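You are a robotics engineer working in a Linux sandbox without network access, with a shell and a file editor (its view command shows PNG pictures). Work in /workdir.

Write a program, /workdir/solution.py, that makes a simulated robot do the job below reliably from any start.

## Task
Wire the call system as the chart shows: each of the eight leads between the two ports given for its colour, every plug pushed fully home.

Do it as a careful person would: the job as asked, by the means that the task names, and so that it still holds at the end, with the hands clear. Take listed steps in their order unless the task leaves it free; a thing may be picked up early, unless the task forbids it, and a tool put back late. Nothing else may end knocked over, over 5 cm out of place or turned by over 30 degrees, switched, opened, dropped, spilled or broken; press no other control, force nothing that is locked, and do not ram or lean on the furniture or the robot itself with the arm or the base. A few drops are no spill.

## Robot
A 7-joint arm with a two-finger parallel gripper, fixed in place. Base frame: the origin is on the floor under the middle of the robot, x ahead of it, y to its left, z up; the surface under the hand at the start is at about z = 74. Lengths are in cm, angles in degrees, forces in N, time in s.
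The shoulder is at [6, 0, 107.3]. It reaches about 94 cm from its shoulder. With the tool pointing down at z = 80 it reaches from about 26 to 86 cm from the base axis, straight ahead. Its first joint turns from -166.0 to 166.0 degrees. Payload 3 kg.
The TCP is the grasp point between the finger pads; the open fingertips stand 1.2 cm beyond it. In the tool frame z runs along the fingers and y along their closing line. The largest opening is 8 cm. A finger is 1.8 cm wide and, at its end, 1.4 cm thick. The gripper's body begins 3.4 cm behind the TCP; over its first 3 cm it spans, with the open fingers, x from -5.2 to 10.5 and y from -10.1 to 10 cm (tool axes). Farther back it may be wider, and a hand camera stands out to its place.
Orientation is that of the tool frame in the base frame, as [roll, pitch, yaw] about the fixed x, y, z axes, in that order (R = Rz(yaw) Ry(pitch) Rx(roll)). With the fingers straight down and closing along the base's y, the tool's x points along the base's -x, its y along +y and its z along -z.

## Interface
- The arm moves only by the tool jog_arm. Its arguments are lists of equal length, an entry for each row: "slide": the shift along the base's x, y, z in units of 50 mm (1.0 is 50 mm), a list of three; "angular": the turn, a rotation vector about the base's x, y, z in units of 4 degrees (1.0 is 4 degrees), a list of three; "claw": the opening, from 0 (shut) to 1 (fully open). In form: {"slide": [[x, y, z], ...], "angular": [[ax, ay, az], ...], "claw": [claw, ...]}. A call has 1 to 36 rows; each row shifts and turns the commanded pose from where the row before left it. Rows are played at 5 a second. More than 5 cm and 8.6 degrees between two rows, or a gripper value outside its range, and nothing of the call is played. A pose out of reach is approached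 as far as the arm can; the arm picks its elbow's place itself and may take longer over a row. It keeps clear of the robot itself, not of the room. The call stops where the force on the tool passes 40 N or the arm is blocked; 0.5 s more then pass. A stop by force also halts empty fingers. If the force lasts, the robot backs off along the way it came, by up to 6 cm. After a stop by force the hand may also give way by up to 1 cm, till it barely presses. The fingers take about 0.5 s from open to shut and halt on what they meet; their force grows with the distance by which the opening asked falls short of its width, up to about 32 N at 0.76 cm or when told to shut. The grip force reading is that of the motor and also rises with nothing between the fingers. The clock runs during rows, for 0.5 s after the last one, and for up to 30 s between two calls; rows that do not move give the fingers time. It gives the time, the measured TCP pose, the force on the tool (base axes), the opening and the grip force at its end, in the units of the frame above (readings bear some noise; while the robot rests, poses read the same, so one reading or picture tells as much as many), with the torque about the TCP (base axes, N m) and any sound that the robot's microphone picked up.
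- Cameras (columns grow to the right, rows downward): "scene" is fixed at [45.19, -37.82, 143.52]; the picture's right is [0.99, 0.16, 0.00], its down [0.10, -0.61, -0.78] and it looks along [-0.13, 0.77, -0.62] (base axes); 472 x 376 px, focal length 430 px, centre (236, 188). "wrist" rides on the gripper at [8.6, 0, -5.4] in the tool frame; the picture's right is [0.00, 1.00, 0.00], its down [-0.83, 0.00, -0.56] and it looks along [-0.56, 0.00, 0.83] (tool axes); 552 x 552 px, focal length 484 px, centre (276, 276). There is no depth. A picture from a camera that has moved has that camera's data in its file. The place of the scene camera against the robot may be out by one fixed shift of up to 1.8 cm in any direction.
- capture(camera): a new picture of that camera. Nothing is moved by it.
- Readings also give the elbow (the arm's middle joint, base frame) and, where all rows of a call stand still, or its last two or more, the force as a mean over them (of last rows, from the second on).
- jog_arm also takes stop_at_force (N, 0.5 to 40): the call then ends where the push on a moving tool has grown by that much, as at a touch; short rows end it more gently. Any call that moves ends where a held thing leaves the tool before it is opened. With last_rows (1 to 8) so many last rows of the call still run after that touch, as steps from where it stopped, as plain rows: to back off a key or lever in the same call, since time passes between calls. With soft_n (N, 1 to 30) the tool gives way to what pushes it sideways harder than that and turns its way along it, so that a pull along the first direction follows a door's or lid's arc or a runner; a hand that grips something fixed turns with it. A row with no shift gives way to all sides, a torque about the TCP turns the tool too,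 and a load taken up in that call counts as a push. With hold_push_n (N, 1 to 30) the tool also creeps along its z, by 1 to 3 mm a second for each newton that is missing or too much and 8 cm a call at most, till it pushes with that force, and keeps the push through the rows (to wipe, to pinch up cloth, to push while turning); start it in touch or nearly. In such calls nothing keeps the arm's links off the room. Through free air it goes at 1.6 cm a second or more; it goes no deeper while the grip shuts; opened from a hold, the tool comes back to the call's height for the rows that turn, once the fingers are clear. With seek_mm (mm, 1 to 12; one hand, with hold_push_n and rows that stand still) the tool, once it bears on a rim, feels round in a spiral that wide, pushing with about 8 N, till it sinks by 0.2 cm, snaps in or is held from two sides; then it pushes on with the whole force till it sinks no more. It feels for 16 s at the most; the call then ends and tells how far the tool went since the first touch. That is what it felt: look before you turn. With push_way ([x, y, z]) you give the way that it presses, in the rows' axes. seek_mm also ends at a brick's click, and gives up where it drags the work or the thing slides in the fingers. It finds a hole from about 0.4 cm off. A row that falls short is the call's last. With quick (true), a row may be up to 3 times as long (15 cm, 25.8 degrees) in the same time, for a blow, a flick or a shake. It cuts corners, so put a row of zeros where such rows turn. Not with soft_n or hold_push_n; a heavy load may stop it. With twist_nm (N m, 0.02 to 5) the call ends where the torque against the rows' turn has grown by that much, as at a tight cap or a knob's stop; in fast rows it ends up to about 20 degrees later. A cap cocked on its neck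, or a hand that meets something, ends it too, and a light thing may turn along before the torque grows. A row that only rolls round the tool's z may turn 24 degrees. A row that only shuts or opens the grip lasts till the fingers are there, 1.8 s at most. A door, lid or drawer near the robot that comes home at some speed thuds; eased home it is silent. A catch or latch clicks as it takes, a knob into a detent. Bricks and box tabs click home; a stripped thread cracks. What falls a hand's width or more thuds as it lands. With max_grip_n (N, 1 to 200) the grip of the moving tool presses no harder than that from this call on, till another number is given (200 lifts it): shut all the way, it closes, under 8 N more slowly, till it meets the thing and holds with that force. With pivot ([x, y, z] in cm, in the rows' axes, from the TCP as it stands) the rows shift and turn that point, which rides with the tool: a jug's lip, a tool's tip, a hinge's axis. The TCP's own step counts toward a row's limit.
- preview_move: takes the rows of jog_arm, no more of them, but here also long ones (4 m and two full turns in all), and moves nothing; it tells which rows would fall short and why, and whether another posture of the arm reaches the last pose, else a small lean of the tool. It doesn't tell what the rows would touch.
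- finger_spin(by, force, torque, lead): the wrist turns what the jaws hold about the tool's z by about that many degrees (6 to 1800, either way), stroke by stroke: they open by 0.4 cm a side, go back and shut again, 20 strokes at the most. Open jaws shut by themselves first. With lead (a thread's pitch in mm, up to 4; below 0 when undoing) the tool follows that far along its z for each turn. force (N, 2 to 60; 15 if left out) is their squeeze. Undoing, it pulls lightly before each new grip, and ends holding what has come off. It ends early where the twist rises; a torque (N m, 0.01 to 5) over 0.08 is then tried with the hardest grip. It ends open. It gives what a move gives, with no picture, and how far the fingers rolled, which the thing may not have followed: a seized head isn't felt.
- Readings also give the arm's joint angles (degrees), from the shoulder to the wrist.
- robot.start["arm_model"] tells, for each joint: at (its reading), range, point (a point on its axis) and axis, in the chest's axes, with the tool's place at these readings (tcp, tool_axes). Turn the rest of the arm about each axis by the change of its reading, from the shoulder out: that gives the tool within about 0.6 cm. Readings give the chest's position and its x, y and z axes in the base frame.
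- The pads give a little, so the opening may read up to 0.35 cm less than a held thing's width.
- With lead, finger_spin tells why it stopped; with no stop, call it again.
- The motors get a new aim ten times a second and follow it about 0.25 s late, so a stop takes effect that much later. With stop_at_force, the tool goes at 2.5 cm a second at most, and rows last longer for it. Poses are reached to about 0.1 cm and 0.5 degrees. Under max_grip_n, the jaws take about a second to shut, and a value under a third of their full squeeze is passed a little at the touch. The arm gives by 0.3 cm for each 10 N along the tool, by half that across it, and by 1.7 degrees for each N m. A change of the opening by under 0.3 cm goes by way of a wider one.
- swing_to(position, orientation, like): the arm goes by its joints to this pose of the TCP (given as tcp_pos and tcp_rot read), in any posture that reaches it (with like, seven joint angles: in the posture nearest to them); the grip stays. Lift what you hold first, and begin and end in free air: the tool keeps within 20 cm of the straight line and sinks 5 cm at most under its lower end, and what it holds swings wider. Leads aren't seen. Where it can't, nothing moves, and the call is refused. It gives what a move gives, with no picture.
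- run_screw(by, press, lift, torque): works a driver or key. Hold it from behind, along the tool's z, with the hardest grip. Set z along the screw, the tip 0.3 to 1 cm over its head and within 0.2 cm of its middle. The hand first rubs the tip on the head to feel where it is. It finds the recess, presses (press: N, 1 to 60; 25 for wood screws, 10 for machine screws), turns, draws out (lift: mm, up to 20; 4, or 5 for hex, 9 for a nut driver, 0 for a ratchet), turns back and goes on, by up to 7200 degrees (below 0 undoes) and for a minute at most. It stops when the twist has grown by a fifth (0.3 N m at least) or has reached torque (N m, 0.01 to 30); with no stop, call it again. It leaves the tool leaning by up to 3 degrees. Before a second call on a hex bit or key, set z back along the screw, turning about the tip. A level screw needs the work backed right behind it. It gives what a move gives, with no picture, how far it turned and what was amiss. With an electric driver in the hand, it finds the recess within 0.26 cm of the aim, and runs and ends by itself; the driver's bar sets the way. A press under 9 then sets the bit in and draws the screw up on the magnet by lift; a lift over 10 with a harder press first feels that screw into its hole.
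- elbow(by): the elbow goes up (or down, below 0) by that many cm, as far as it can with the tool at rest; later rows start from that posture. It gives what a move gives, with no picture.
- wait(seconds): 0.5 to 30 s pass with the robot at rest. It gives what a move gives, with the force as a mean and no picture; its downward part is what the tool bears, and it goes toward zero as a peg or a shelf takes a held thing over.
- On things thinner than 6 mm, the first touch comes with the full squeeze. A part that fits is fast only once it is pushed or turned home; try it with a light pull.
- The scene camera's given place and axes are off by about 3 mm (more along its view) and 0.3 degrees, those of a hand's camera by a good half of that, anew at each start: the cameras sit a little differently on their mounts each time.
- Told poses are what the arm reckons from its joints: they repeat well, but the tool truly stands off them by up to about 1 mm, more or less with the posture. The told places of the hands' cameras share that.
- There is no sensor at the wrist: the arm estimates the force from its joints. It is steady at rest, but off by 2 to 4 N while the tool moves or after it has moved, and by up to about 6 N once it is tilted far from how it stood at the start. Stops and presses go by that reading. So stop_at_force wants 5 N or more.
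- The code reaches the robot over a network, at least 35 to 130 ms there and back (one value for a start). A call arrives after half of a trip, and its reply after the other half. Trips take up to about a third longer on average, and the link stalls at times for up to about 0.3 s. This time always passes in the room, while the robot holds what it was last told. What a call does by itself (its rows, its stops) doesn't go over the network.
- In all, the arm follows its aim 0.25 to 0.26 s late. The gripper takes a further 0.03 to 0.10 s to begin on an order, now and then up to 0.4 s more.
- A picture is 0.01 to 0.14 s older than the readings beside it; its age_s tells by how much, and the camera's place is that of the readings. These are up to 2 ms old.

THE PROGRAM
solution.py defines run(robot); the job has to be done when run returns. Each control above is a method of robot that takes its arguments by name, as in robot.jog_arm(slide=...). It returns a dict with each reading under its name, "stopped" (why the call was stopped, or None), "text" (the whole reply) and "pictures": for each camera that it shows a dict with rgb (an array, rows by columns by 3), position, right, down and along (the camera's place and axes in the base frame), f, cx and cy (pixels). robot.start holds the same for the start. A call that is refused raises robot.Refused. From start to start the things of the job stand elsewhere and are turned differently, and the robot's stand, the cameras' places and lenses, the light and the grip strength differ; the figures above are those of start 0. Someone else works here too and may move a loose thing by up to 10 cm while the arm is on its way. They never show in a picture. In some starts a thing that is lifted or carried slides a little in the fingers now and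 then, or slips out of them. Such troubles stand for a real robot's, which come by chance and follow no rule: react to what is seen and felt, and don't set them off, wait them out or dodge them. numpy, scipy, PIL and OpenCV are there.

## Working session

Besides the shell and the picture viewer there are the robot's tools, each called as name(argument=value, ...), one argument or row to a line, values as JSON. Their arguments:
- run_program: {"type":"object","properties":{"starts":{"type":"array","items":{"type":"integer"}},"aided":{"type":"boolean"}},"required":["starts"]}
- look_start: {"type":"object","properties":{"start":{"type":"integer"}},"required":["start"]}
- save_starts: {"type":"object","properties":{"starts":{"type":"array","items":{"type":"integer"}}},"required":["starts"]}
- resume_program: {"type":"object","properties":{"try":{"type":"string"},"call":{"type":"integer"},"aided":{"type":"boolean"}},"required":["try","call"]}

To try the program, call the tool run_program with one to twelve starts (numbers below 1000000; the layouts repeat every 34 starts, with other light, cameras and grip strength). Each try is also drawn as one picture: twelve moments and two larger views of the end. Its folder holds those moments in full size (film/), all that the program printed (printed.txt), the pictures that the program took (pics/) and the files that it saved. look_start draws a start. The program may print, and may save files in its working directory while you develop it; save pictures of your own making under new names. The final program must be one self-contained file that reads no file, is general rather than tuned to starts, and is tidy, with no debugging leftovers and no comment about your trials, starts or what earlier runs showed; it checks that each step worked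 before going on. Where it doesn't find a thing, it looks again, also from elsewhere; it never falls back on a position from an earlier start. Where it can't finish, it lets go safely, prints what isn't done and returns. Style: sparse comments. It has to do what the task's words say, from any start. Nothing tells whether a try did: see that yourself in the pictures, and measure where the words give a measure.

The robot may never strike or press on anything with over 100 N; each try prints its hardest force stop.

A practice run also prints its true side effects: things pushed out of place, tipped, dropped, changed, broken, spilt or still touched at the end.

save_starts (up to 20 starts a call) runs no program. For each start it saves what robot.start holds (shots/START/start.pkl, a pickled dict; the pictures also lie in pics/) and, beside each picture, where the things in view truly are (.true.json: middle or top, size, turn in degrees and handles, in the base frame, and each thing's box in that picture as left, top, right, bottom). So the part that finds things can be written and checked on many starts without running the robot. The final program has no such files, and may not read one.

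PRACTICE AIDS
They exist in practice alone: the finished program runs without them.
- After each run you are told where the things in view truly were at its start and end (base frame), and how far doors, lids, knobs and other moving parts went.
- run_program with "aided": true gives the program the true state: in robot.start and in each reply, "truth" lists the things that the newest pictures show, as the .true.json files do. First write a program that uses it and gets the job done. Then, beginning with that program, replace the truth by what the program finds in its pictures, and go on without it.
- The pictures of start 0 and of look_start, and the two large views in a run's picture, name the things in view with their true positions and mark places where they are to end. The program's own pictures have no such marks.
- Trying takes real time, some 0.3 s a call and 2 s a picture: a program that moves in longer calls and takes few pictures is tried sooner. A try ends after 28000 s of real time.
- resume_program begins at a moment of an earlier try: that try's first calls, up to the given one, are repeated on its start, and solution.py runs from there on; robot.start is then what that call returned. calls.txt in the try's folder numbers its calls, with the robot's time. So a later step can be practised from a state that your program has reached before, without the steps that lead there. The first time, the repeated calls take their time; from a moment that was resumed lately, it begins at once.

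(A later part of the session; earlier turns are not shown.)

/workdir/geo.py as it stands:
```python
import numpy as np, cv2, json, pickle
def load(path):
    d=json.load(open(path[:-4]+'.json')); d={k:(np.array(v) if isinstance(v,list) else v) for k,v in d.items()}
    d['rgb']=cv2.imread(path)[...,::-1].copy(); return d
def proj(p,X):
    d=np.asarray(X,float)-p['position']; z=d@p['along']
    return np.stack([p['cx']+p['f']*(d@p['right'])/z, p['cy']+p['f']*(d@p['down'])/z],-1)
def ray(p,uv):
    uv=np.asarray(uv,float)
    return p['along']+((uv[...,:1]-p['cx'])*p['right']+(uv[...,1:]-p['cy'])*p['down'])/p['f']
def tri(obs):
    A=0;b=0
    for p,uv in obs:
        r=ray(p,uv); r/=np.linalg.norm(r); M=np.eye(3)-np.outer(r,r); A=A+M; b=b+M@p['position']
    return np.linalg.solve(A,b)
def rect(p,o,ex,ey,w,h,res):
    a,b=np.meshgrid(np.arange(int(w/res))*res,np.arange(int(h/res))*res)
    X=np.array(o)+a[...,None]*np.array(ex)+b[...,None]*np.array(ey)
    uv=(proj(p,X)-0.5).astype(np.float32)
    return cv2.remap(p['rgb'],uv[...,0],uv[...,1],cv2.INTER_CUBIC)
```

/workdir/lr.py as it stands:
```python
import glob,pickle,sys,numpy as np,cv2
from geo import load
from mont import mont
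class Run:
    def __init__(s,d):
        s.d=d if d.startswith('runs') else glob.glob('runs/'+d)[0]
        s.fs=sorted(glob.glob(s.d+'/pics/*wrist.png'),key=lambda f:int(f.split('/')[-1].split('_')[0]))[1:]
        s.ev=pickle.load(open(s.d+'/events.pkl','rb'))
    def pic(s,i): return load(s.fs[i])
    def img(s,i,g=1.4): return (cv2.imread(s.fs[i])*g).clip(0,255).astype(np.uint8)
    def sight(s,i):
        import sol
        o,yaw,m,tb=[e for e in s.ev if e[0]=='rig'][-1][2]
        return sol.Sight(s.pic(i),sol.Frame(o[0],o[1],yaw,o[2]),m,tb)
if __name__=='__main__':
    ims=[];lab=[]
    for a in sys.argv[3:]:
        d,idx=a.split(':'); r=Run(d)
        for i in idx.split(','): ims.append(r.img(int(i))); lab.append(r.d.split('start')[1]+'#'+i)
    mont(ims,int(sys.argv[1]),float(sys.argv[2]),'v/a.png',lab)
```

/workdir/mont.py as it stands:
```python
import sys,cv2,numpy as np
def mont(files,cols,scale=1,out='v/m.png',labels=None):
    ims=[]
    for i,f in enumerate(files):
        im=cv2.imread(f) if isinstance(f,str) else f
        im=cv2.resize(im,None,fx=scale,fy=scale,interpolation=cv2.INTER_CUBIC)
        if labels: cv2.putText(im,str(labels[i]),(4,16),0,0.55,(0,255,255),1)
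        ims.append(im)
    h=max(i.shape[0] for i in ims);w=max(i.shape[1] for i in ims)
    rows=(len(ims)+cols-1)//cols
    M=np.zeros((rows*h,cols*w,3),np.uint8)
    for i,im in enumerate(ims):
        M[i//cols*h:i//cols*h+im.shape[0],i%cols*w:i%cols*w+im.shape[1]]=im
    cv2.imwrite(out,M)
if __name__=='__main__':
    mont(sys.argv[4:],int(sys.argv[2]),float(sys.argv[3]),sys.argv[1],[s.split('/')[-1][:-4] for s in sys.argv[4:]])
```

run_program(
  starts=[15,16,17,18,19,20,21,22,23,24,25,26],
)

```text
start 15: the program ran to its end; ended at 904 s after 430 calls; force stops 0; side effects: none; picture: runs/030_start15/film.png
truly, at the start (base frame, cm): white lead middle [8.1, 63.6, 74.3]; white plug middle [14.1, 74.0, 74.6], turned -40.0 degrees; white plug middle [17.4, 71.2, 74.6], turned -40.0 degrees; pink lead middle [17.5, 58.7, 74.3]; pink plug middle [24.3, 68.9, 74.6], turned -44.0 degrees; pink plug middle [27.5, 65.8, 74.6], turned -44.0 degrees; purple lead middle [25.4, 52.7, 74.3]; purple plug middle [31.0, 63.3, 74.6], turned -39.0 degrees; purple plug middle [34.5, 60.5, 74.6], turned -39.0 degrees; green lead middle [32.1, 47.1, 74.3]; green plug middle [41.4, 55.2, 74.6], turned -59.0 degrees; green plug middle [43.6, 51.4, 74.6], turned -59.0 degrees; red lead middle [43.1, 31.6, 74.3]; red plug middle [46.6, 43.2, 74.6], turned -27.0 degrees; red plug middle [50.5, 41.1, 74.6], turned -27.0 degrees; blue lead middle [49.6, 20.7, 74.5]
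truly, at the end (base frame, cm): white lead middle [34.3, 52.3, 75.9]; white plug middle [37.9, 64.9, 77.6], turned -45.0 degrees; white plug middle [46.9, 55.8, 77.5], turned -45.0 degrees; pink lead middle [21.5, 66.2, 75.7]; pink plug middle [22.9, 80.2, 77.5], turned -45.0 degrees; pink plug middle [32.1, 71.0, 77.5], turned -45.0 degrees; purple lead middle [27.2, 62.2, 75.9]; purple plug middle [25.9, 76.8, 77.4], turned -45.0 degrees; purple plug middle [43.9, 58.9, 77.5], turned -45.0 degrees; green lead middle [35.6, 52.5, 75.8]; green plug middle [35.1, 68.0, 77.5], turned -45.0 degrees; green plug middle [50.1, 53.0, 77.5], turned -45.0 degrees; red lead middle [57.6, 31.0, 76.0]; red plug middle [56.1, 46.7, 77.5], turned -45.0 degrees; red plug middle [73.3, 29.5, 77.5], turned -45.0 degrees; blue lead middle [49.5, 37.2, 75.7]
All eight leads are plugged in.

start 16: the program ran to its end; ended at 822 s after 391 calls; force stops 0; side effects: none; picture: runs/030_start16/film.png
truly, at the start (base frame, cm): white lead middle [29.3, 39.4, 74.2]; white plug middle [41.0, 36.4, 74.6], turned -115.0 degrees; white plug middle [39.1, 32.4, 74.6], turned -115.0 degrees; pink lead middle [39.7, 25.7, 74.3]; pink plug middle [51.5, 29.2, 74.6], turned -84.0 degrees; pink plug middle [52.0, 24.9, 74.6], turned -84.0 degrees; purple lead middle [39.9, 13.1, 74.3]; purple plug middle [51.7, 15.2, 74.6], turned -91.0 degrees; purple plug middle [51.6, 10.8, 74.6], turned -91.0 degrees; green lead middle [37.2, 4.7, 74.3]; green plug middle [49.3, 6.8, 74.6], turned -91.0 degrees; green plug middle [49.3, 2.4, 74.6], turned -91.0 degrees; red lead middle [42.0, -6.2, 74.3]; red plug middle [52.6, -9.4, 74.6], turned -102.0 degrees; red plug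 middle [51.7, -13.7, 74.6], turned -102.0 degrees; blue lead middle [33.3, -18.4, 74.3]
truly, at the end (base frame, cm): white lead middle [46.2, 12.8, 75.7]; white plug middle [57.6, 19.1, 77.5], turned -90.0 degrees; white plug middle [57.6, 6.3, 77.4], turned -90.0 degrees; pink lead middle [47.0, 31.9, 75.7]; pink plug middle [57.9, 40.5, 77.5], turned -89.0 degrees; pink plug middle [57.9, 27.5, 77.5], turned -90.0 degrees; purple lead middle [48.1, 24.7, 76.0]; purple plug middle [57.6, 36.0, 77.5], turned -90.0 degrees; purple plug middle [57.6, 10.7, 77.5], turned -91.0 degrees; green lead middle [47.1, 12.6, 75.9]; green plug middle [57.9, 23.3, 77.5], turned -90.0 degrees; green plug middle [57.9, 2.0, 77.5], turned -90.0 degrees; red lead middle [48.0, -18.0, 76.3]; red plug middle [57.7, -6.6, 77.5], turned -89.0 degrees; red plug middle [57.7, -31.0, 77.5], turned -91.0 degrees; blue lead middle [46.3, -8.4, 75.8]
All eight leads are plugged in.

start 17: the program ran to its end; ended at 851 s after 387 calls; force stops 0; side effects: none; picture: runs/030_start17/film.png
truly, at the start (base frame, cm): white lead middle [6.5, 58.0, 74.2]; white plug middle [11.8, 68.8, 74.6], turned -35.0 degrees; white plug middle [15.1, 66.3, 74.6], turned -40.0 degrees; pink lead middle [10.9, 53.0, 74.4]; pink plug middle [21.7, 58.9, 74.6], turned -71.0 degrees; pink plug middle [22.9, 54.8, 74.6], turned -70.0 degrees; purple lead middle [27.8, 48.6, 74.3]; purple plug middle [31.6, 59.7, 74.6], turned -33.0 degrees; purple plug middle [35.6, 57.9, 74.6], turned -34.0 degrees; green lead middle [28.2, 41.6, 74.4]; green plug middle [36.3, 49.7, 74.6], turned -56.0 degrees; green plug middle [40.0, 46.8, 74.6], turned -63.0 degrees; red lead middle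 [40.5, 36.4, 74.3]; red plug middle [46.2, 47.0, 74.6], turned -39.0 degrees; red plug middle [49.7, 44.2, 74.6], turned -39.0 degrees; blue lead middle [46.8, 31.5, 74.3]
truly, at the end (base frame, cm): white lead middle [34.5, 52.1, 75.7]; white plug middle [37.9, 64.8, 77.4], turned -45.0 degrees; white plug middle [46.9, 55.8, 77.5], turned -45.0 degrees; pink lead middle [19.9, 68.3, 76.2]; pink plug middle [22.9, 80.2, 77.5], turned 135.0 degrees; pink plug middle [32.1, 71.0, 77.5], turned 135.0 degrees; purple lead middle [28.1, 60.9, 75.7]; purple plug middle [25.9, 76.8, 77.5], turned -45.0 degrees; purple plug middle [43.9, 58.9, 77.5], turned -45.0 degrees; green lead middle [35.1, 52.9, 75.8]; green plug middle [35.1, 68.0, 77.5], turned -45.0 degrees; green plug middle [50.1, 53.0, 77.5], turned -45.0 degrees; red lead middle [56.1, 33.5, 76.5]; red plug middle [56.0, 46.8, 77.5], turned -47.0 degrees; red plug middle [73.1, 29.6, 77.5], turned -50.0 degrees; blue lead middle [50.5, 36.3, 75.8]
All eight leads are plugged in.

start 18: the program ran to its end; ended at 869 s after 404 calls; force stops 0; side effects: none; picture: runs/030_start18/film.png
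truly, at the start (base frame, cm): white lead middle [6.6, 61.0, 74.3]; white plug middle [13.1, 71.1, 74.6], turned -43.0 degrees; white plug middle [16.3, 68.1, 74.6], turned -43.0 degrees; pink lead middle [8.9, 52.1, 74.3]; pink plug middle [19.8, 57.7, 74.6], turned -73.0 degrees; pink plug middle [21.1, 53.4, 74.6], turned -73.0 degrees; purple lead middle [22.0, 44.2, 74.3]; purple plug middle [29.1, 53.8, 74.6], turned -47.0 degrees; purple plug middle [32.1, 50.6, 74.6], turned -47.0 degrees; green lead middle [33.4, 40.1, 74.3]; green plug middle [40.8, 49.9, 74.6], turned -47.0 degrees; green plug middle [43.8, 46.7, 74.6], turned -47.0 degrees; red lead middle [35.1, 30.6, 74.3]; red plug middle [42.0, 40.5, 74.6], turned -46.0 degrees; red plug middle [45.1, 37.4, 74.6], turned -46.0 degrees; blue lead middle [47.9, 24.6, 74.3]
truly, at the end (base frame, cm): white lead middle [30.4, 49.2, 75.8]; white plug middle [34.3, 61.4, 77.5], turned -45.0 degrees; white plug middle [43.4, 52.3, 77.5], turned -45.0 degrees; pink lead middle [15.6, 63.9, 75.7]; pink plug middle [19.4, 76.6, 77.5], turned -45.0 degrees; pink plug middle [28.6, 67.4, 77.5], turned -45.0 degrees; purple lead middle [24.6, 57.2, 76.2]; purple plug middle [22.4, 73.3, 77.5], turned -45.0 degrees; purple plug middle [40.3, 55.3, 77.5], turned -45.0 degrees; green lead middle [31.5, 49.3, 75.7]; green plug middle [31.5, 64.5, 77.5], turned -45.0 degrees; green plug middle [46.6, 49.4, 77.5], turned -45.0 degrees; red lead middle [57.5, 26.0, 76.4]; red plug middle [52.6, 42.9, 77.5], turned -39.0 degrees; red plug middle [69.7, 25.8, 77.4], turned -44.0 degrees; blue lead middle [48.7, 34.5, 76.1]
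All eight leads are plugged in.

start 19: the program ran to its end; ended at 214 s after 153 calls; force stops 0; side effects: none; picture: runs/030_start19/film.png
truly, at the start (base frame, cm): white lead middle [47.2, 45.3, 74.3]; white plug middle [59.1, 47.1, 74.6], turned -92.0 degrees; white plug middle [59.0, 42.7, 74.6], turned -92.0 degrees; pink lead middle [44.8, 38.5, 74.3]; pink plug middle [57.1, 38.5, 74.6], turned -100.0 degrees; pink plug middle [56.3, 34.2, 74.6], turned -101.0 degrees; purple lead middle [47.0, 31.0, 74.3]; purple plug middle [59.0, 29.2, 74.6], turned -112.0 degrees; purple plug middle [57.3, 25.1, 74.6], turned -112.0 degrees; green lead middle [45.3, 10.0, 74.4]; green plug middle [54.2, 18.3, 74.6], turned -56.0 degrees; green plug middle [56.7, 14.6, 74.6], turned -62.0 degrees; red lead middle [44.6, 2.1, 74.4]; red plug middle [55.3, 5.9, 74.6], turned -87.0 degrees; red plug middle [57.2, 2.0, 74.6], turned -79.0 degrees; blue lead middle [41.0, -5.7, 74.3]
truly, at the end (base frame, cm): white lead middle [47.2, 45.3, 74.3]; white plug middle [59.1, 47.1, 74.6], turned -92.0 degrees; white plug middle [59.0, 42.7, 74.6], turned -92.0 degrees; pink lead middle [44.8, 38.5, 74.3]; pink plug middle [57.1, 38.5, 74.6], turned -100.0 degrees; pink plug middle [56.3, 34.2, 74.6], turned -101.0 degrees; purple lead middle [47.0, 31.0, 74.3]; purple plug middle [59.0, 29.2, 74.6], turned -112.0 degrees; purple plug middle [57.3, 25.1, 74.6], turned -112.0 degrees; green lead middle [45.3, 10.0, 74.4]; green plug middle [54.2, 18.3, 74.6], turned -56.0 degrees; green plug middle [56.7, 14.6, 74.6], turned -62.0 degrees; red lead middle [44.6, 2.1, 74.4]; red plug middle [55.3, 5.9, 74.6], turned -87.0 degrees; red plug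 middle [57.2, 2.0, 74.6], turned -79.0 degrees; blue lead middle [41.0, -5.7, 74.3]
Stopped: the rack was not found
Not done: white plug in sound USB, white plug in computer USB, pink plug in sender SOUND, pink plug in sound SCREEN, purple plug in sender VIDEO, purple plug in computer VIDEO, green plug in sound LINE, green plug in computer SOUND, red plug in computer POWER, red plug in power OUT 1, blue plug in computer NET, blue plug in hub NET 1, orange plug in hub POWER, orange plug in power OUT 2, yellow plug in hub NET 2, yellow plug in power NET

start 20: the program ran to its end; ended at 1003 s after 510 calls; force stops 0; side effects: none; picture: runs/030_start20/film.png
truly, at the start (base frame, cm): white lead middle [10.7, 62.9, 74.3]; white plug middle [18.0, 72.4, 74.6], turned -48.0 degrees; white plug middle [21.0, 69.1, 74.6], turned -48.0 degrees; pink lead middle [19.7, 53.4, 74.3]; pink plug middle [25.5, 64.2, 74.6], turned -39.0 degrees; pink plug middle [29.0, 61.4, 74.6], turned -39.0 degrees; purple lead middle [18.0, 40.6, 74.3]; purple plug middle [25.2, 50.2, 74.6], turned -47.0 degrees; purple plug middle [28.2, 47.0, 74.6], turned -47.0 degrees; green lead middle [34.9, 37.6, 74.3]; green plug middle [37.2, 49.6, 74.6], turned -22.0 degrees; green plug middle [41.3, 48.1, 74.6], turned -22.0 degrees; red lead middle [40.8, 26.6, 74.5]; red plug middle [40.0, 38.3, 74.6], turned -174.0 degrees; red plug middle [45.8, 36.7, 74.6], turned 146.0 degrees; blue lead middle [40.2, 31.1, 74.5]
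truly, at the end (base frame, cm): white lead middle [30.6, 48.9, 75.9]; white plug middle [34.3, 61.3, 77.5], turned -45.0 degrees; white plug middle [43.4, 52.3, 77.5], turned -45.0 degrees; pink lead middle [15.8, 63.8, 75.7]; pink plug middle [19.4, 76.6, 77.5], turned -45.0 degrees; pink plug middle [28.6, 67.5, 77.5], turned -45.0 degrees; purple lead middle [24.5, 57.4, 75.9]; purple plug middle [22.4, 73.3, 77.5], turned -45.0 degrees; purple plug middle [40.3, 55.3, 77.5], turned -46.0 degrees; green lead middle [31.4, 49.4, 75.8]; green plug middle [31.5, 64.4, 77.5], turned -44.0 degrees; green plug middle [46.6, 49.4, 77.5], turned -46.0 degrees; red lead middle [57.6, 30.5, 77.2]; red plug middle [52.6, 43.1, 77.5], turned 138.0 degrees; red plug middle [69.7, 26.0, 77.5], turned 132.0 degrees; blue lead middle [54.6, 34.3, 81.0]
All eight leads are plugged in.

start 21: the program ran to its end; ended at 1023 s after 498 calls; force stops 0; side effects: none; picture: runs/030_start21/film.png
truly, at the start (base frame, cm): white lead middle [41.1, 49.0, 74.3]; white plug middle [53.3, 50.9, 74.6], turned -86.0 degrees; white plug middle [52.5, 46.1, 74.6], turned -97.0 degrees; pink lead middle [52.1, 51.4, 74.3]; pink plug middle [64.8, 49.7, 74.6], turned -110.0 degrees; pink plug middle [62.2, 45.8, 74.6], turned -98.0 degrees; purple lead middle [44.1, 30.4, 74.4]; purple plug middle [56.2, 30.4, 74.6], turned -101.0 degrees; purple plug middle [55.3, 26.4, 74.6], turned -102.0 degrees; green lead middle [50.6, 27.0, 74.3]; green plug middle [62.9, 25.0, 74.6], turned -110.0 degrees; green plug middle [61.0, 21.0, 74.6], turned -105.0 degrees; red lead middle [46.4, 13.3, 74.3]; red plug middle [58.4, 12.6, 74.6], turned -104.0 degrees; red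 plug middle [57.3, 8.3, 74.6], turned -104.0 degrees; blue lead middle [48.7, -3.4, 74.3]
truly, at the end (base frame, cm): white lead middle [56.2, 27.9, 75.8]; white plug middle [67.6, 34.1, 77.5], turned -90.0 degrees; white plug middle [67.6, 21.3, 77.5], turned -91.0 degrees; pink lead middle [56.3, 49.2, 75.7]; pink plug middle [67.9, 55.5, 77.5], turned -90.0 degrees; pink plug middle [67.9, 42.5, 77.5], turned -90.0 degrees; purple lead middle [57.9, 38.6, 76.0]; purple plug middle [67.6, 51.0, 77.5], turned -90.0 degrees; purple plug middle [67.6, 25.7, 77.5], turned -91.0 degrees; green lead middle [57.2, 27.6, 75.7]; green plug middle [67.9, 38.3, 77.5], turned -90.0 degrees; green plug middle [67.9, 17.0, 77.5], turned -90.0 degrees; red lead middle [57.9, -2.2, 76.3]; red plug middle [67.7, 8.4, 77.5], turned -90.0 degrees; red plug middle [67.7, -16.0, 77.5], turned -91.0 degrees; blue lead middle [56.8, 4.3, 75.9]
All eight leads are plugged in.

start 22: the program ran to its end; ended at 1012 s after 503 calls; force stops 1, the hardest at 40 N; side effects: none; picture: runs/030_start22/film.png
truly, at the start (base frame, cm): white lead middle [40.5, 37.8, 74.3]; white plug middle [50.7, 44.0, 74.6], turned -69.0 degrees; white plug middle [52.3, 39.9, 74.6], turned -69.0 degrees; pink lead middle [40.5, 26.4, 74.3]; pink plug middle [52.7, 27.7, 74.6], turned -94.0 degrees; pink plug middle [52.4, 23.3, 74.6], turned -94.0 degrees; purple lead middle [38.4, 17.4, 74.3]; purple plug middle [50.1, 19.9, 74.6], turned -89.0 degrees; purple plug middle [50.2, 15.5, 74.6], turned -89.0 degrees; green lead middle [35.7, 1.8, 74.3]; green plug middle [45.3, 9.5, 74.6], turned -61.0 degrees; green plug middle [47.4, 5.7, 74.6], turned -61.0 degrees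; red lead middle [40.3, -7.7, 74.3]; red plug middle [50.1, -0.7, 74.6], turned -66.0 degrees; red plug middle [51.9, -4.8, 74.6], turned -66.0 degrees; blue lead middle [35.0, -19.0, 74.4]
truly, at the end (base frame, cm): white lead middle [46.2, 12.7, 75.9]; white plug middle [57.6, 19.1, 77.6], turned -90.0 degrees; white plug middle [57.7, 6.3, 77.5], turned -90.0 degrees; pink lead middle [46.6, 32.7, 75.5]; pink plug middle [57.9, 40.5, 77.5], turned -90.0 degrees; pink plug middle [57.9, 27.5, 77.5], turned -90.0 degrees; purple lead middle [47.9, 23.3, 75.9]; purple plug middle [57.6, 36.0, 77.5], turned -90.0 degrees; purple plug middle [57.6, 10.6, 77.5], turned -90.0 degrees; green lead middle [47.2, 12.6, 75.8]; green plug middle [57.9, 23.3, 77.5], turned -90.0 degrees; green plug middle [57.9, 2.0, 77.5], turned -90.0 degrees; red lead middle [47.4, -18.7, 75.9]; red plug middle [57.6, -6.7, 77.5], turned -87.0 degrees; red plug middle [57.5, -30.9, 77.5], turned -94.0 degrees; blue lead middle [49.3, -14.3, 75.7]
All eight leads are plugged in.

start 23: the program ran to its end; ended at 1029 s after 493 calls; force stops 1, the hardest at 40 N; side effects: none; picture: runs/030_start23/film.png
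truly, at the start (base frame, cm): white lead middle [37.4, 54.5, 74.3]; white plug middle [49.3, 55.8, 74.6], turned -94.0 degrees; white plug middle [49.0, 51.4, 74.6], turned -94.0 degrees; pink lead middle [47.0, 48.3, 74.3]; pink plug middle [59.4, 48.4, 74.6], turned -105.0 degrees; pink plug middle [58.3, 44.2, 74.6], turned -105.0 degrees; purple lead middle [41.7, 30.7, 74.3]; purple plug middle [53.5, 33.0, 74.6], turned -89.0 degrees; purple plug middle [53.5, 28.6, 74.6], turned -89.0 degrees; green lead middle [44.9, 18.0, 74.3]; green plug middle [54.8, 24.0, 74.6], turned -58.0 degrees; green plug middle [57.2, 20.3, 74.6], turned -58.0 degrees; red lead middle [38.6, 11.3, 74.3]; red plug middle [49.6, 16.1, 74.6], turned -77.0 degrees; red plug middle [50.6, 11.8, 74.6], turned -77.0 degrees; blue lead middle [47.1, 4.3, 74.3]
truly, at the end (base frame, cm): white lead middle [51.2, 27.9, 75.9]; white plug middle [62.6, 34.1, 77.5], turned -90.0 degrees; pink lead middle [51.3, 48.1, 75.7]; pink plug middle [62.9, 55.5, 77.5], turned -90.0 degrees; pink plug middle [62.9, 42.5, 77.5], turned -90.0 degrees; purple lead middle [53.0, 38.0, 76.0]; purple plug middle [62.6, 51.0, 77.5], turned -89.0 degrees; purple plug middle [62.6, 25.7, 77.5], turned -91.0 degrees; green lead middle [52.2, 28.4, 75.7]; green plug middle [62.9, 38.3, 77.5], turned -90.0 degrees; red lead middle [52.6, -2.6, 75.9]; blue lead middle [52.3, 3.5, 75.6]; orange lead middle [51.2, -14.8, 75.9]; yellow lead middle [53.1, -11.5, 75.7]; yellow plug middle [62.8, -4.3, 77.5], turned -90.0 degrees
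All eight leads are plugged in.

start 24: the program ran to its end; ended at 1712 s after 938 calls; force stops 0; side effects: none; picture: runs/030_start24/film.png
truly, at the start (base frame, cm): white lead middle [42.0, 42.3, 74.3]; white plug middle [52.9, 48.0, 74.6], turned -69.0 degrees; white plug middle [53.6, 43.9, 74.6], turned -73.0 degrees; pink lead middle [39.0, 36.8, 74.3]; pink plug middle [50.5, 38.5, 74.6], turned -94.0 degrees; pink plug middle [51.5, 34.7, 74.6], turned -90.0 degrees; purple lead middle [39.6, 27.0, 74.3]; purple plug middle [51.5, 28.5, 74.6], turned -93.0 degrees; purple plug middle [51.3, 24.1, 74.6], turned -93.0 degrees; green lead middle [37.3, 12.4, 74.4]; green plug middle [47.6, 18.5, 74.6], turned -73.0 degrees; green plug middle [49.6, 14.4, 74.6], turned -72.0 degrees; red lead middle [37.0, 10.4, 74.4]; red plug middle [49.0, 9.0, 74.6], turned -111.0 degrees; red plug middle [47.6, 4.8, 74.6], turned -104.0 degrees; blue lead middle [32.6, -4.6, 74.3]
truly, at the end (base frame, cm): white lead middle [46.4, 23.6, 75.6]; white plug middle [57.6, 29.1, 77.5], turned -90.0 degrees; white plug middle [57.6, 16.4, 77.5], turned -90.0 degrees; pink lead middle [46.3, 43.9, 75.7]; pink plug middle [57.9, 50.5, 77.5], turned -90.0 degrees; pink plug middle [57.9, 37.5, 77.5], turned -90.0 degrees; purple lead middle [47.9, 33.3, 76.0]; purple plug middle [57.6, 46.0, 77.5], turned -90.0 degrees; purple plug middle [57.6, 20.6, 77.5], turned -90.0 degrees; green lead middle [52.1, 1.5, 77.2]; green plug middle [57.9, 12.0, 77.5], turned 91.0 degrees; red lead middle [53.0, -13.7, 77.3]; red plug middle [57.6, 3.2, 77.5], turned -83.0 degrees; red plug middle [57.6, -21.0, 77.4], turned -90.0 degrees; blue lead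 middle [46.3, 0.4, 75.8]; blue plug middle [57.8, 7.7, 77.5], turned -90.0 degrees
Not done: green plug in sound LINE

start 25: the program ran to its end; ended at 994 s after 469 calls; force stops 2, the hardest at 40 N; side effects: none; picture: runs/030_start25/film.png
truly, at the start (base frame, cm): white lead middle [46.0, 48.2, 74.3]; white plug middle [54.7, 56.4, 74.6], turned -57.0 degrees; white plug middle [57.1, 52.7, 74.6], turned -57.0 degrees; pink lead middle [39.2, 38.2, 74.2]; pink plug middle [51.1, 41.3, 74.6], turned -86.0 degrees; pink plug middle [51.4, 36.9, 74.6], turned -86.0 degrees; purple lead middle [48.3, 29.8, 74.3]; purple plug middle [59.6, 33.8, 74.6], turned -81.0 degrees; purple plug middle [60.3, 29.5, 74.6], turned -81.0 degrees; green lead middle [45.4, 16.9, 74.3]; green plug middle [55.4, 23.9, 74.6], turned -65.0 degrees; green plug middle [57.2, 20.0, 74.6], turned -65.0 degrees; red lead middle [51.9, 5.8, 74.3]; red plug middle [63.2, 10.4, 74.6], turned -80.0 degrees; red plug middle [63.7, 5.8, 74.6], turned -75.0 degrees; blue lead middle [44.5, 1.0, 74.4]
truly, at the end (base frame, cm): white lead middle [56.2, 27.6, 75.9]; white plug middle [67.6, 34.1, 77.5], turned -90.0 degrees; white plug middle [67.7, 21.3, 77.5], turned -90.0 degrees; pink lead middle [56.3, 49.2, 75.8]; pink plug middle [67.9, 55.5, 77.5], turned -90.0 degrees; pink plug middle [67.8, 42.5, 77.5], turned -90.0 degrees; purple lead middle [58.0, 38.2, 75.7]; purple plug middle [67.6, 51.0, 77.5], turned -90.0 degrees; purple plug middle [67.6, 25.6, 77.5], turned -90.0 degrees; green lead middle [57.1, 27.6, 75.8]; green plug middle [67.9, 38.3, 77.5], turned -89.0 degrees; green plug middle [67.9, 17.0, 77.5], turned -90.0 degrees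; red lead middle [57.7, -3.5, 76.2]; red plug middle [67.7, 8.4, 77.6], turned -90.0 degrees; red plug middle [67.6, -16.0, 77.5], turned -90.0 degrees; blue lead middle [56.2, 6.0, 75.7]
All eight leads are plugged in.

start 26: the program ran to its end; ended at 939 s after 442 calls; force stops 0; side effects: none; picture: runs/030_start26/film.png
truly, at the start (base frame, cm): white lead middle [1.2, 50.1, 74.3]; white plug middle [8.7, 59.7, 74.6], turned -46.0 degrees; white plug middle [9.6, 57.7, 74.6], turned -30.0 degrees; pink lead middle [12.0, 52.9, 74.4]; pink plug middle [21.0, 61.0, 74.6], turned -55.0 degrees; pink plug middle [23.5, 57.6, 74.6], turned -59.0 degrees; purple lead middle [17.0, 41.7, 74.3]; purple plug middle [24.4, 51.2, 74.6], turned -48.0 degrees; purple plug middle [27.3, 47.9, 74.6], turned -48.0 degrees; green lead middle [22.2, 35.9, 74.3]; green plug middle [30.6, 44.8, 74.6], turned -54.0 degrees; green plug middle [33.2, 41.2, 74.6], turned -54.0 degrees; red lead middle [30.8, 32.6, 74.3]; red plug middle [40.0, 40.4, 74.6], turned -61.0 degrees; red plug middle [42.2, 36.5, 74.6], turned -61.0 degrees; blue lead middle [38.5, 19.5, 74.3]
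truly, at the end (base frame, cm): white lead middle [26.6, 48.9, 77.6]; white plug middle [30.8, 57.8, 77.5], turned -45.0 degrees; white plug middle [39.8, 48.8, 77.5], turned 135.0 degrees; pink lead middle [17.5, 58.4, 76.9]; pink plug middle [15.9, 73.1, 77.5], turned -44.0 degrees; pink plug middle [25.0, 63.9, 77.5], turned -45.0 degrees; purple lead middle [22.4, 53.3, 76.2]; purple plug middle [18.8, 69.8, 77.5], turned -45.0 degrees; purple plug middle [36.8, 51.8, 77.5], turned -45.0 degrees; green lead middle [27.9, 45.8, 75.8]; green plug middle [28.0, 60.9, 77.5], turned -45.0 degrees; green plug middle [43.1, 45.9, 77.5], turned -45.0 degrees; red lead middle [50.5, 23.8, 76.1]; red plug middle [49.0, 39.6, 77.4], turned -44.0 degrees; red plug middle [66.2, 22.4, 77.5], turned -45.0 degrees; blue lead middle [42.7, 29.8, 75.7]
All eight leads are plugged in.
```

```bash
cd /workdir; python3 sl.py '030_start*' | cut -c1-240
```

```text
== runs/030_start15/log.txt ['895', '#111']
   13 #3  order (blue yellow orange red green purple white pink)
  ok: blue
   98 #19 blue 1 #22(-7.6 -8.1 0.4 y23 p-2 r-0) g9.78 #25p0.52@-15 -12 b8.6 TAKE0.35 spot -15 1
   148 #27 blue 1 #30(-12.3 -2.4 0.5 y37 p-3 r-4) g0.98 TAKE1.50 !left(-15 -3 7) LOST
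  ok: blue yellow yellow orange orange red red green green purple purple white white pink pink
== runs/030_start16/log.txt ['813', '#101']
   12 #3  order (orange yellow red blue purple white pink green)
  ok: orange orange yellow yellow red red blue
   381 #52 blue 1 #55(-12.8 -16.7 0.5 y-51 p-2 r3) g0.90 TAKE1.50 insT SEATED hub NET 1 8 !reach !reach SWING
  ok: purple purple white white pink pink green green
== runs/030_start17/log.txt ['842', '#98']
   13 #3  order (yellow orange red blue purple green white pink)
  ok: yellow yellow orange orange red red blue blue purple purple green green white white pink pink
== runs/030_start18/log.txt ['860', '#103']
   13 #3  order (red blue yellow orange green white pink purple)
  ok: red red blue blue yellow yellow
   341 #44 orange 1 #47(-7.9 -26.8 0.6 y-6 p2 r10) g0.40 TAKE1.08 !F(-9 -35 9) LOW WAY insT SEATED power OUT 2 7
  ok: orange green green white white pink pink purple
   772 #89 purple 1 #92(-9.5 17.6 0.5 y7 p-1 r5) g0.40 !F(-10 18 2) TAKE-1
  ok: purple
== runs/030_start19/log.txt []
   13 #3  Traceback (most recent call last): line 1308, in run line 1275, in work line 868, in survey
== runs/030_start20/log.txt ['994', '#143']
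   12 #3  order (yellow orange red blue pink green white purple)
  ok: yellow yellow orange orange red red
   327 #44 blue 1 #47(-2.6 -16.6 0.6 y28 p3 r-1) gnone #50(-3.9 -11.1 0.6 y16 p-1 r2) g0.31 #53p0.42@-8 -19 b6.1 TAKE0.35 spot -18 -9 !F(-15 -14 2)
   380 #55 blue 1 #58(-3.6 -9.9 0.7 y37 p-1 r84) g1.49 #61(-7.7 -15.1 0.7 y7 p5 r5) g1.18 #64p0.73@-12 -16 b10.1 #67p0.20@-10 -15 b2.6 !F(-12 -16 2) TAKE-1
   436 #70 blue 2 #73(-3.7 -9.6 0.7 y23 p2 r90) gnone #76(-8.4 -13.5 0.6 y10 p5 r6) g1.70 #79p3.48@-13 -14 b10.1 #82p1.02@-14 -15 b11.6 #85p0.49@-11 -14 b2.6 TAKE0.38 spot -11 -7
  ok: blue
   556 #92 blue 1 #95(-13.5 -6.1 0.9 y17 p-7 r28) g0.16 TAKE1.74 diagonal 1.74 light 1.74 !left(-13 -6 2) pressed 1.57 [0.01 -0.06 -0.12] (-0.40 1.10 1.00) flattened 1.51 insF0.19 0.00 0.11 pushF pushT SEATED hub NET 1 8 !F(-1 -16 5) SNAG !
  ok: pink pink green green white white purple purple
== runs/030_start21/log.txt ['1014', '#133']
   13 #3  order (yellow orange red blue green white pink purple)
   55 #14 yellow 1 #17(-9.5 -34.3 0.6 y16 p1 r2) g0.00 TAKE1.55 !left(-9 -40 8) LOST
  ok: yellow yellow orange orange red
   317 #47 red 1 #50(-4.0 -8.8 0.5 y15 p-1 r-0) g8.27 #53p0.20@-7 -10 b3.1 TAKE0.36 spot -21 -14 SWING
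  ok: red blue blue green green white white pink pink purple
   854 #105 purple 1 #108(-12.1 16.3 0.5 y7 p-2 r2) g1.61 #111p3.00@-21 13 b10.1 #114p0.79@-23 11 b13.1 TAKE0.36 spot -10 13
   905 #116 purple 1 #119(-15.0 18.2 0.6 y57 p-8 r-0) g1.71 #122p0.94@-19 12 b7.6 TAKE0.36 spot -18 25
  ok: purple
== runs/030_start22/log.txt ['1004', '#139']
   12 #3  order (orange yellow red blue pink purple green white)
  ok: orange orange yellow yellow red red
   348 #49 blue 3 #52(-13.6 -15.8 0.6 y70 p1 r9) g11.10 #55(-15.2 -15.6 0.5 y72 p1 r-4) g4.39 #58p0.49@-15 -20 b4.6 TAKE0.35 spot -24 -24 !F(-17 -22 3) !F(-16 -21 2)
   400 #60 blue 1 #63(-13.2 -16.7 0.5 y66 p-1 r-5) g1.21 #66(-15.4 -15.4 0.5 y71 p-1 r-5) g5.61 #69p0.37@-14 -19 b2.6 TAKE0.59 spot -21 -14 !F(-17 -18 2) !LIM40(-17 -18 2)
   451 #71 blue 1 #74(-14.8 -15.4 0.5 y71 p-1 r-5) g12.00 #77(-16.9 -14.6 0.5 y78 p-3 r-4) g7.38 #80p0.55@-16 -19 b4.1 #83p0.75@-19 -22 b8.1 TAKE0.32 spot -11 -19
  ok: blue blue pink pink purple purple green green white white
== runs/030_start23/log.txt ['1020', '#130']
   13 #3  order (yellow red blue orange green purple white pink)
  ok: yellow yellow red red blue
   303 #39 blue 1 #42(-2.7 -15.3 0.6 y18 p3 r1) gnone #45p0.22@-7 -17 b4.6 !LIM40(-7 -17 1) TAKE0.33 spot -9 -15
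   348 #47 blue 1 #50(-4.3 -22.1 0.5 y-30 p0 r1) g14.13 #53p0.25@-10 -19 b6.1 TAKE0.33 spot -20 -15 !F(-17 -16 2)
  ok: blue orange orange green green purple purple
   722 #90 white 1 #93(-15.1 35.9 0.5 y-2 p-4 r10) g0.10 TAKE1.55 !left(-16 36 9) LOST
  ok: white white pink
   920 #113 pink 1 #116(-4.2 33.1 0.5 y-10 p0 r1) g2.03 #119p0.26@-10 34 b6.1 TAKE0.37 spot -12 40
  ok: pink
== runs/030_start24/log.txt ['1703', '#363']
   12 #3  order (yellow red blue orange pink green white purple)
  ok: yellow yellow red red
   249 #34 blue 1 #37(-14.1 -14.5 0.5 y13 p-3 r2) g3.96 #40(-14.5 -11.3 0.6 y11 p1 r3) g2.33 #43p0.28@-19 -16 b5.1 TAKE0.34 spot -18 -7
  ok: blue blue orange orange pink pink green
   664 #93 green 8 not seen close
  ok: white white purple purple
   909 #124 green 8 not seen close
   947 #135 green 8 not seen close
   985 #146 green 8 not seen close
   1022 #157 green 8 not seen close
   1059 #168 green 8 not seen close
   1096 #179 green 8 not seen close
   1132 #190 green 8 not seen close
   1170 #201 green 8 not seen close
   1206 #212 green 8 not seen close
   1243 #223 green 8 not seen close
   1280 #234 green 8 not seen close
   1316 #245 green 8 not seen close
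   1352 #256 green 8 not seen close
   1388 #267 green 8 not seen close
   1425 #278 green 8 not seen close
   1462 #289 green 8 not seen close
   1498 #300 green 8 not seen close
   1535 #311 green 8 not seen close
   1572 #322 green 8 not seen close
   1609 #333 green 8 not seen close
   1646 #344 green 8 not seen close
   1683 #355 green 8 not seen close
== runs/030_start25/log.txt ['985', '#123']
   13 #3  order (blue orange yellow red purple green white pink)
  ok: blue blue orange orange yellow yellow red
   398 #49 red 1 #52(-2.8 -3.6 0.5 y52 p-1 r-3) gnone #55p0.42@-6 -8 b5.6 TAKE0.36 spot -12 -9
  ok: red purple purple green green white white pink
   840 #97 pink 1 #100(-17.2 22.0 0.6 y-72 p-0 r-2) g1.19 #103p0.15@-18 26 b4.1 !LIM40(-19 26 1) TAKE1.26 !LIM40(-19 26 1)
   880 #106 pink 2 #109(-17.3 21.9 0.6 y-72 p0 r1) g1.20 #112p0.31@-19 28 b6.1 TAKE0.36 spot -21 25
  ok: pink
== runs/030_start26/log.txt ['930', '#115']
   13 #3  order (yellow orange red blue pink purple green white)
  ok: yellow yellow orange orange red red blue blue pink pink purple purple green green white
   762 #92 white 1 #95(-12.5 39.4 0.8 y46 p-3 r96) g1.17 #98p0.52@-18 33 b8.6 TAKE0.36 spot -12 23 !F(-19 28 2)
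   805 #100 white 1 #103(-14.8 39.2 1.4 y105 p0 r36) g0.10 TAKE1.07 spot -13 11
  ok: white
```

```bash
cd /workdir; cut -c1-200 runs/030_start19/log.txt | head -30; grep -n "green" runs/030_start24/log.txt | head -8 | cut -c1-160;  python3 lr.py 4 0.7 030_start19:0,1,4,5,6,7,8,9,10,11,12,13
```

```text
13 #3 rack 3.21
71 #23 rack 3.17
128 #43 rack 3.19
186 #63 rack 3.23
212 #73 Traceback (most recent call last):
  File "solution.py", line 1308, in run
    job.work()
    ~~~~~~~~^^
  File "solution.py", line 1275, in work
    self.survey()
    ~~~~~~~~~~~^^
  File "solution.py", line 868, in survey
    raise Unfinished('the rack was not found')
<run_path>.Unfinished: the rack was not found

3:37 #13 order (yellow red blue orange pink green white purple)
84:583 #78 find green 1 (([-4.61 -3.86 0.58 99.29] 0.84) ([-14.42 -4.89 0.59 119.32] 0.87))
85:589 #81 inspect green [-4.81 -3.67 0.82 88.72 -15.49 3.39] 0.72 
87:596 #84 inspect green [-14.54 -4.79 0.74 119.77 -2.81 -7.62] 0.79 
93:664 #93 find green 8 ()
123:909 #124 find green 8 ()
125:947 #135 find green 8 ()
127:985 #146 find green 8 ()Traceback (most recent call last):
  File "/workdir/lr.py", line 18, in <module>
    d,idx=a.split(':'); r=Run(d)
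                          ~~~^^^
  File "/workdir/lr.py", line 8, in __init__
    s.ev=pickle.load(open(s.d+'/events.pkl','rb'))
                     ~~~~^^^^^^^^^^^^^^^^^^^^^^^^
FileNotFoundError: [Errno 2] No such file or directory: 'runs/030_start19/events.pkl'
```

View /workdir/v/a.png

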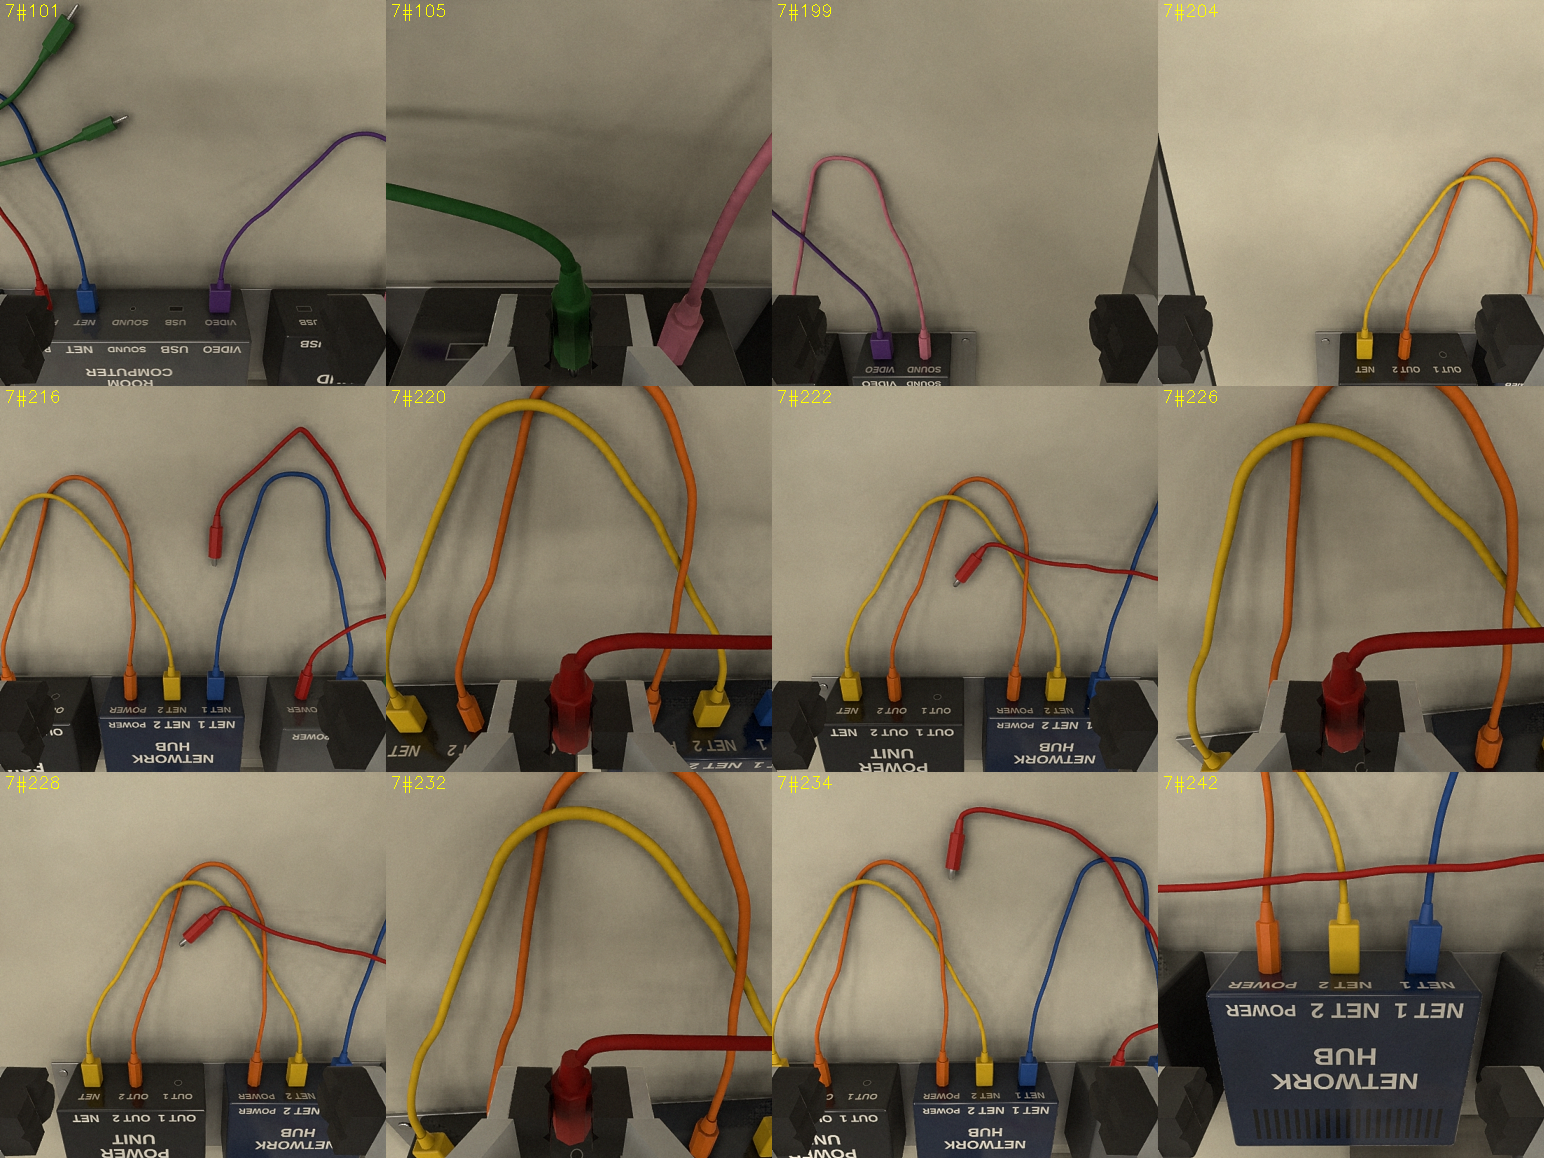

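```bash
cd /workdir; sed -i "s|s.ev=pickle.load(open(s.d+'/events.pkl','rb'))|s.ev=pickle.load(open(s.d+'/events.pkl','rb')) if glob.glob(s.d+'/events.pkl') else []|" lr.py; python3 lr.py 4 0.7 030_start19:1,4,5,6,7,8,9,10 030_start24:78,81,85,87
```

```text
(no output)
```

View /workdir/v/a.png

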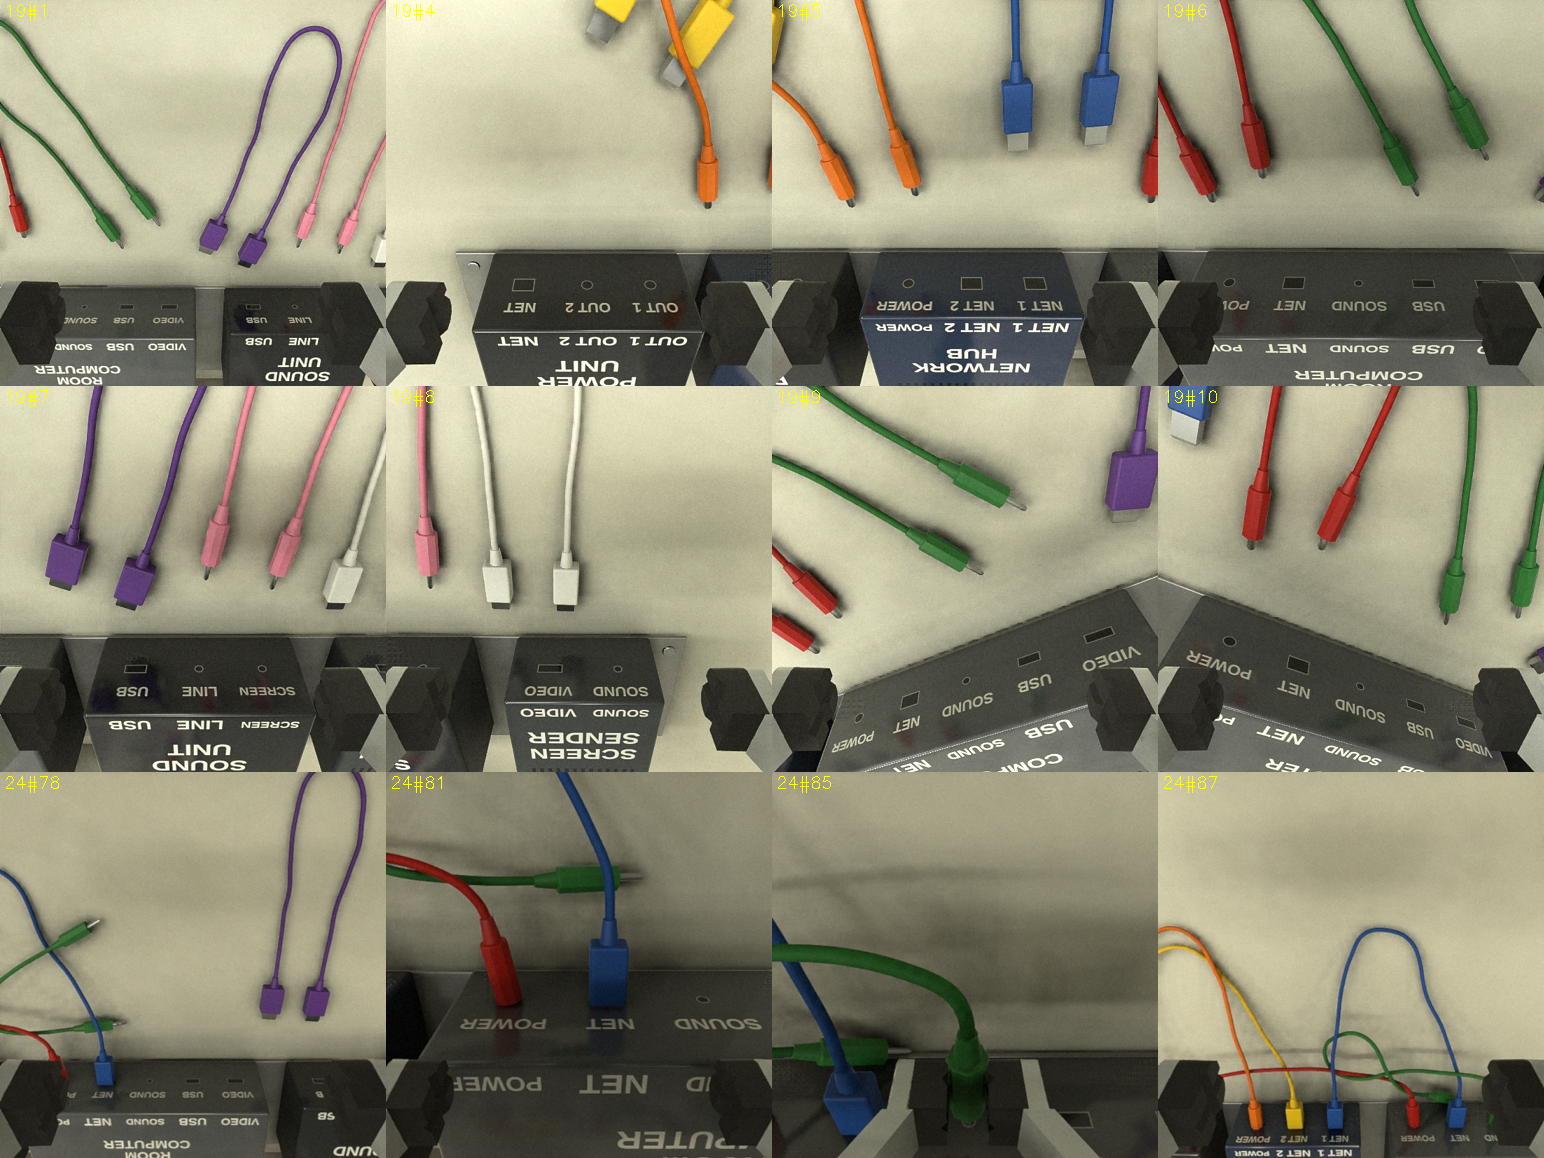

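```bash
cd /workdir; python3 lr.py 3 0.9 030_start24:1,2,86,88,90,91
```

```text
(no output)
```

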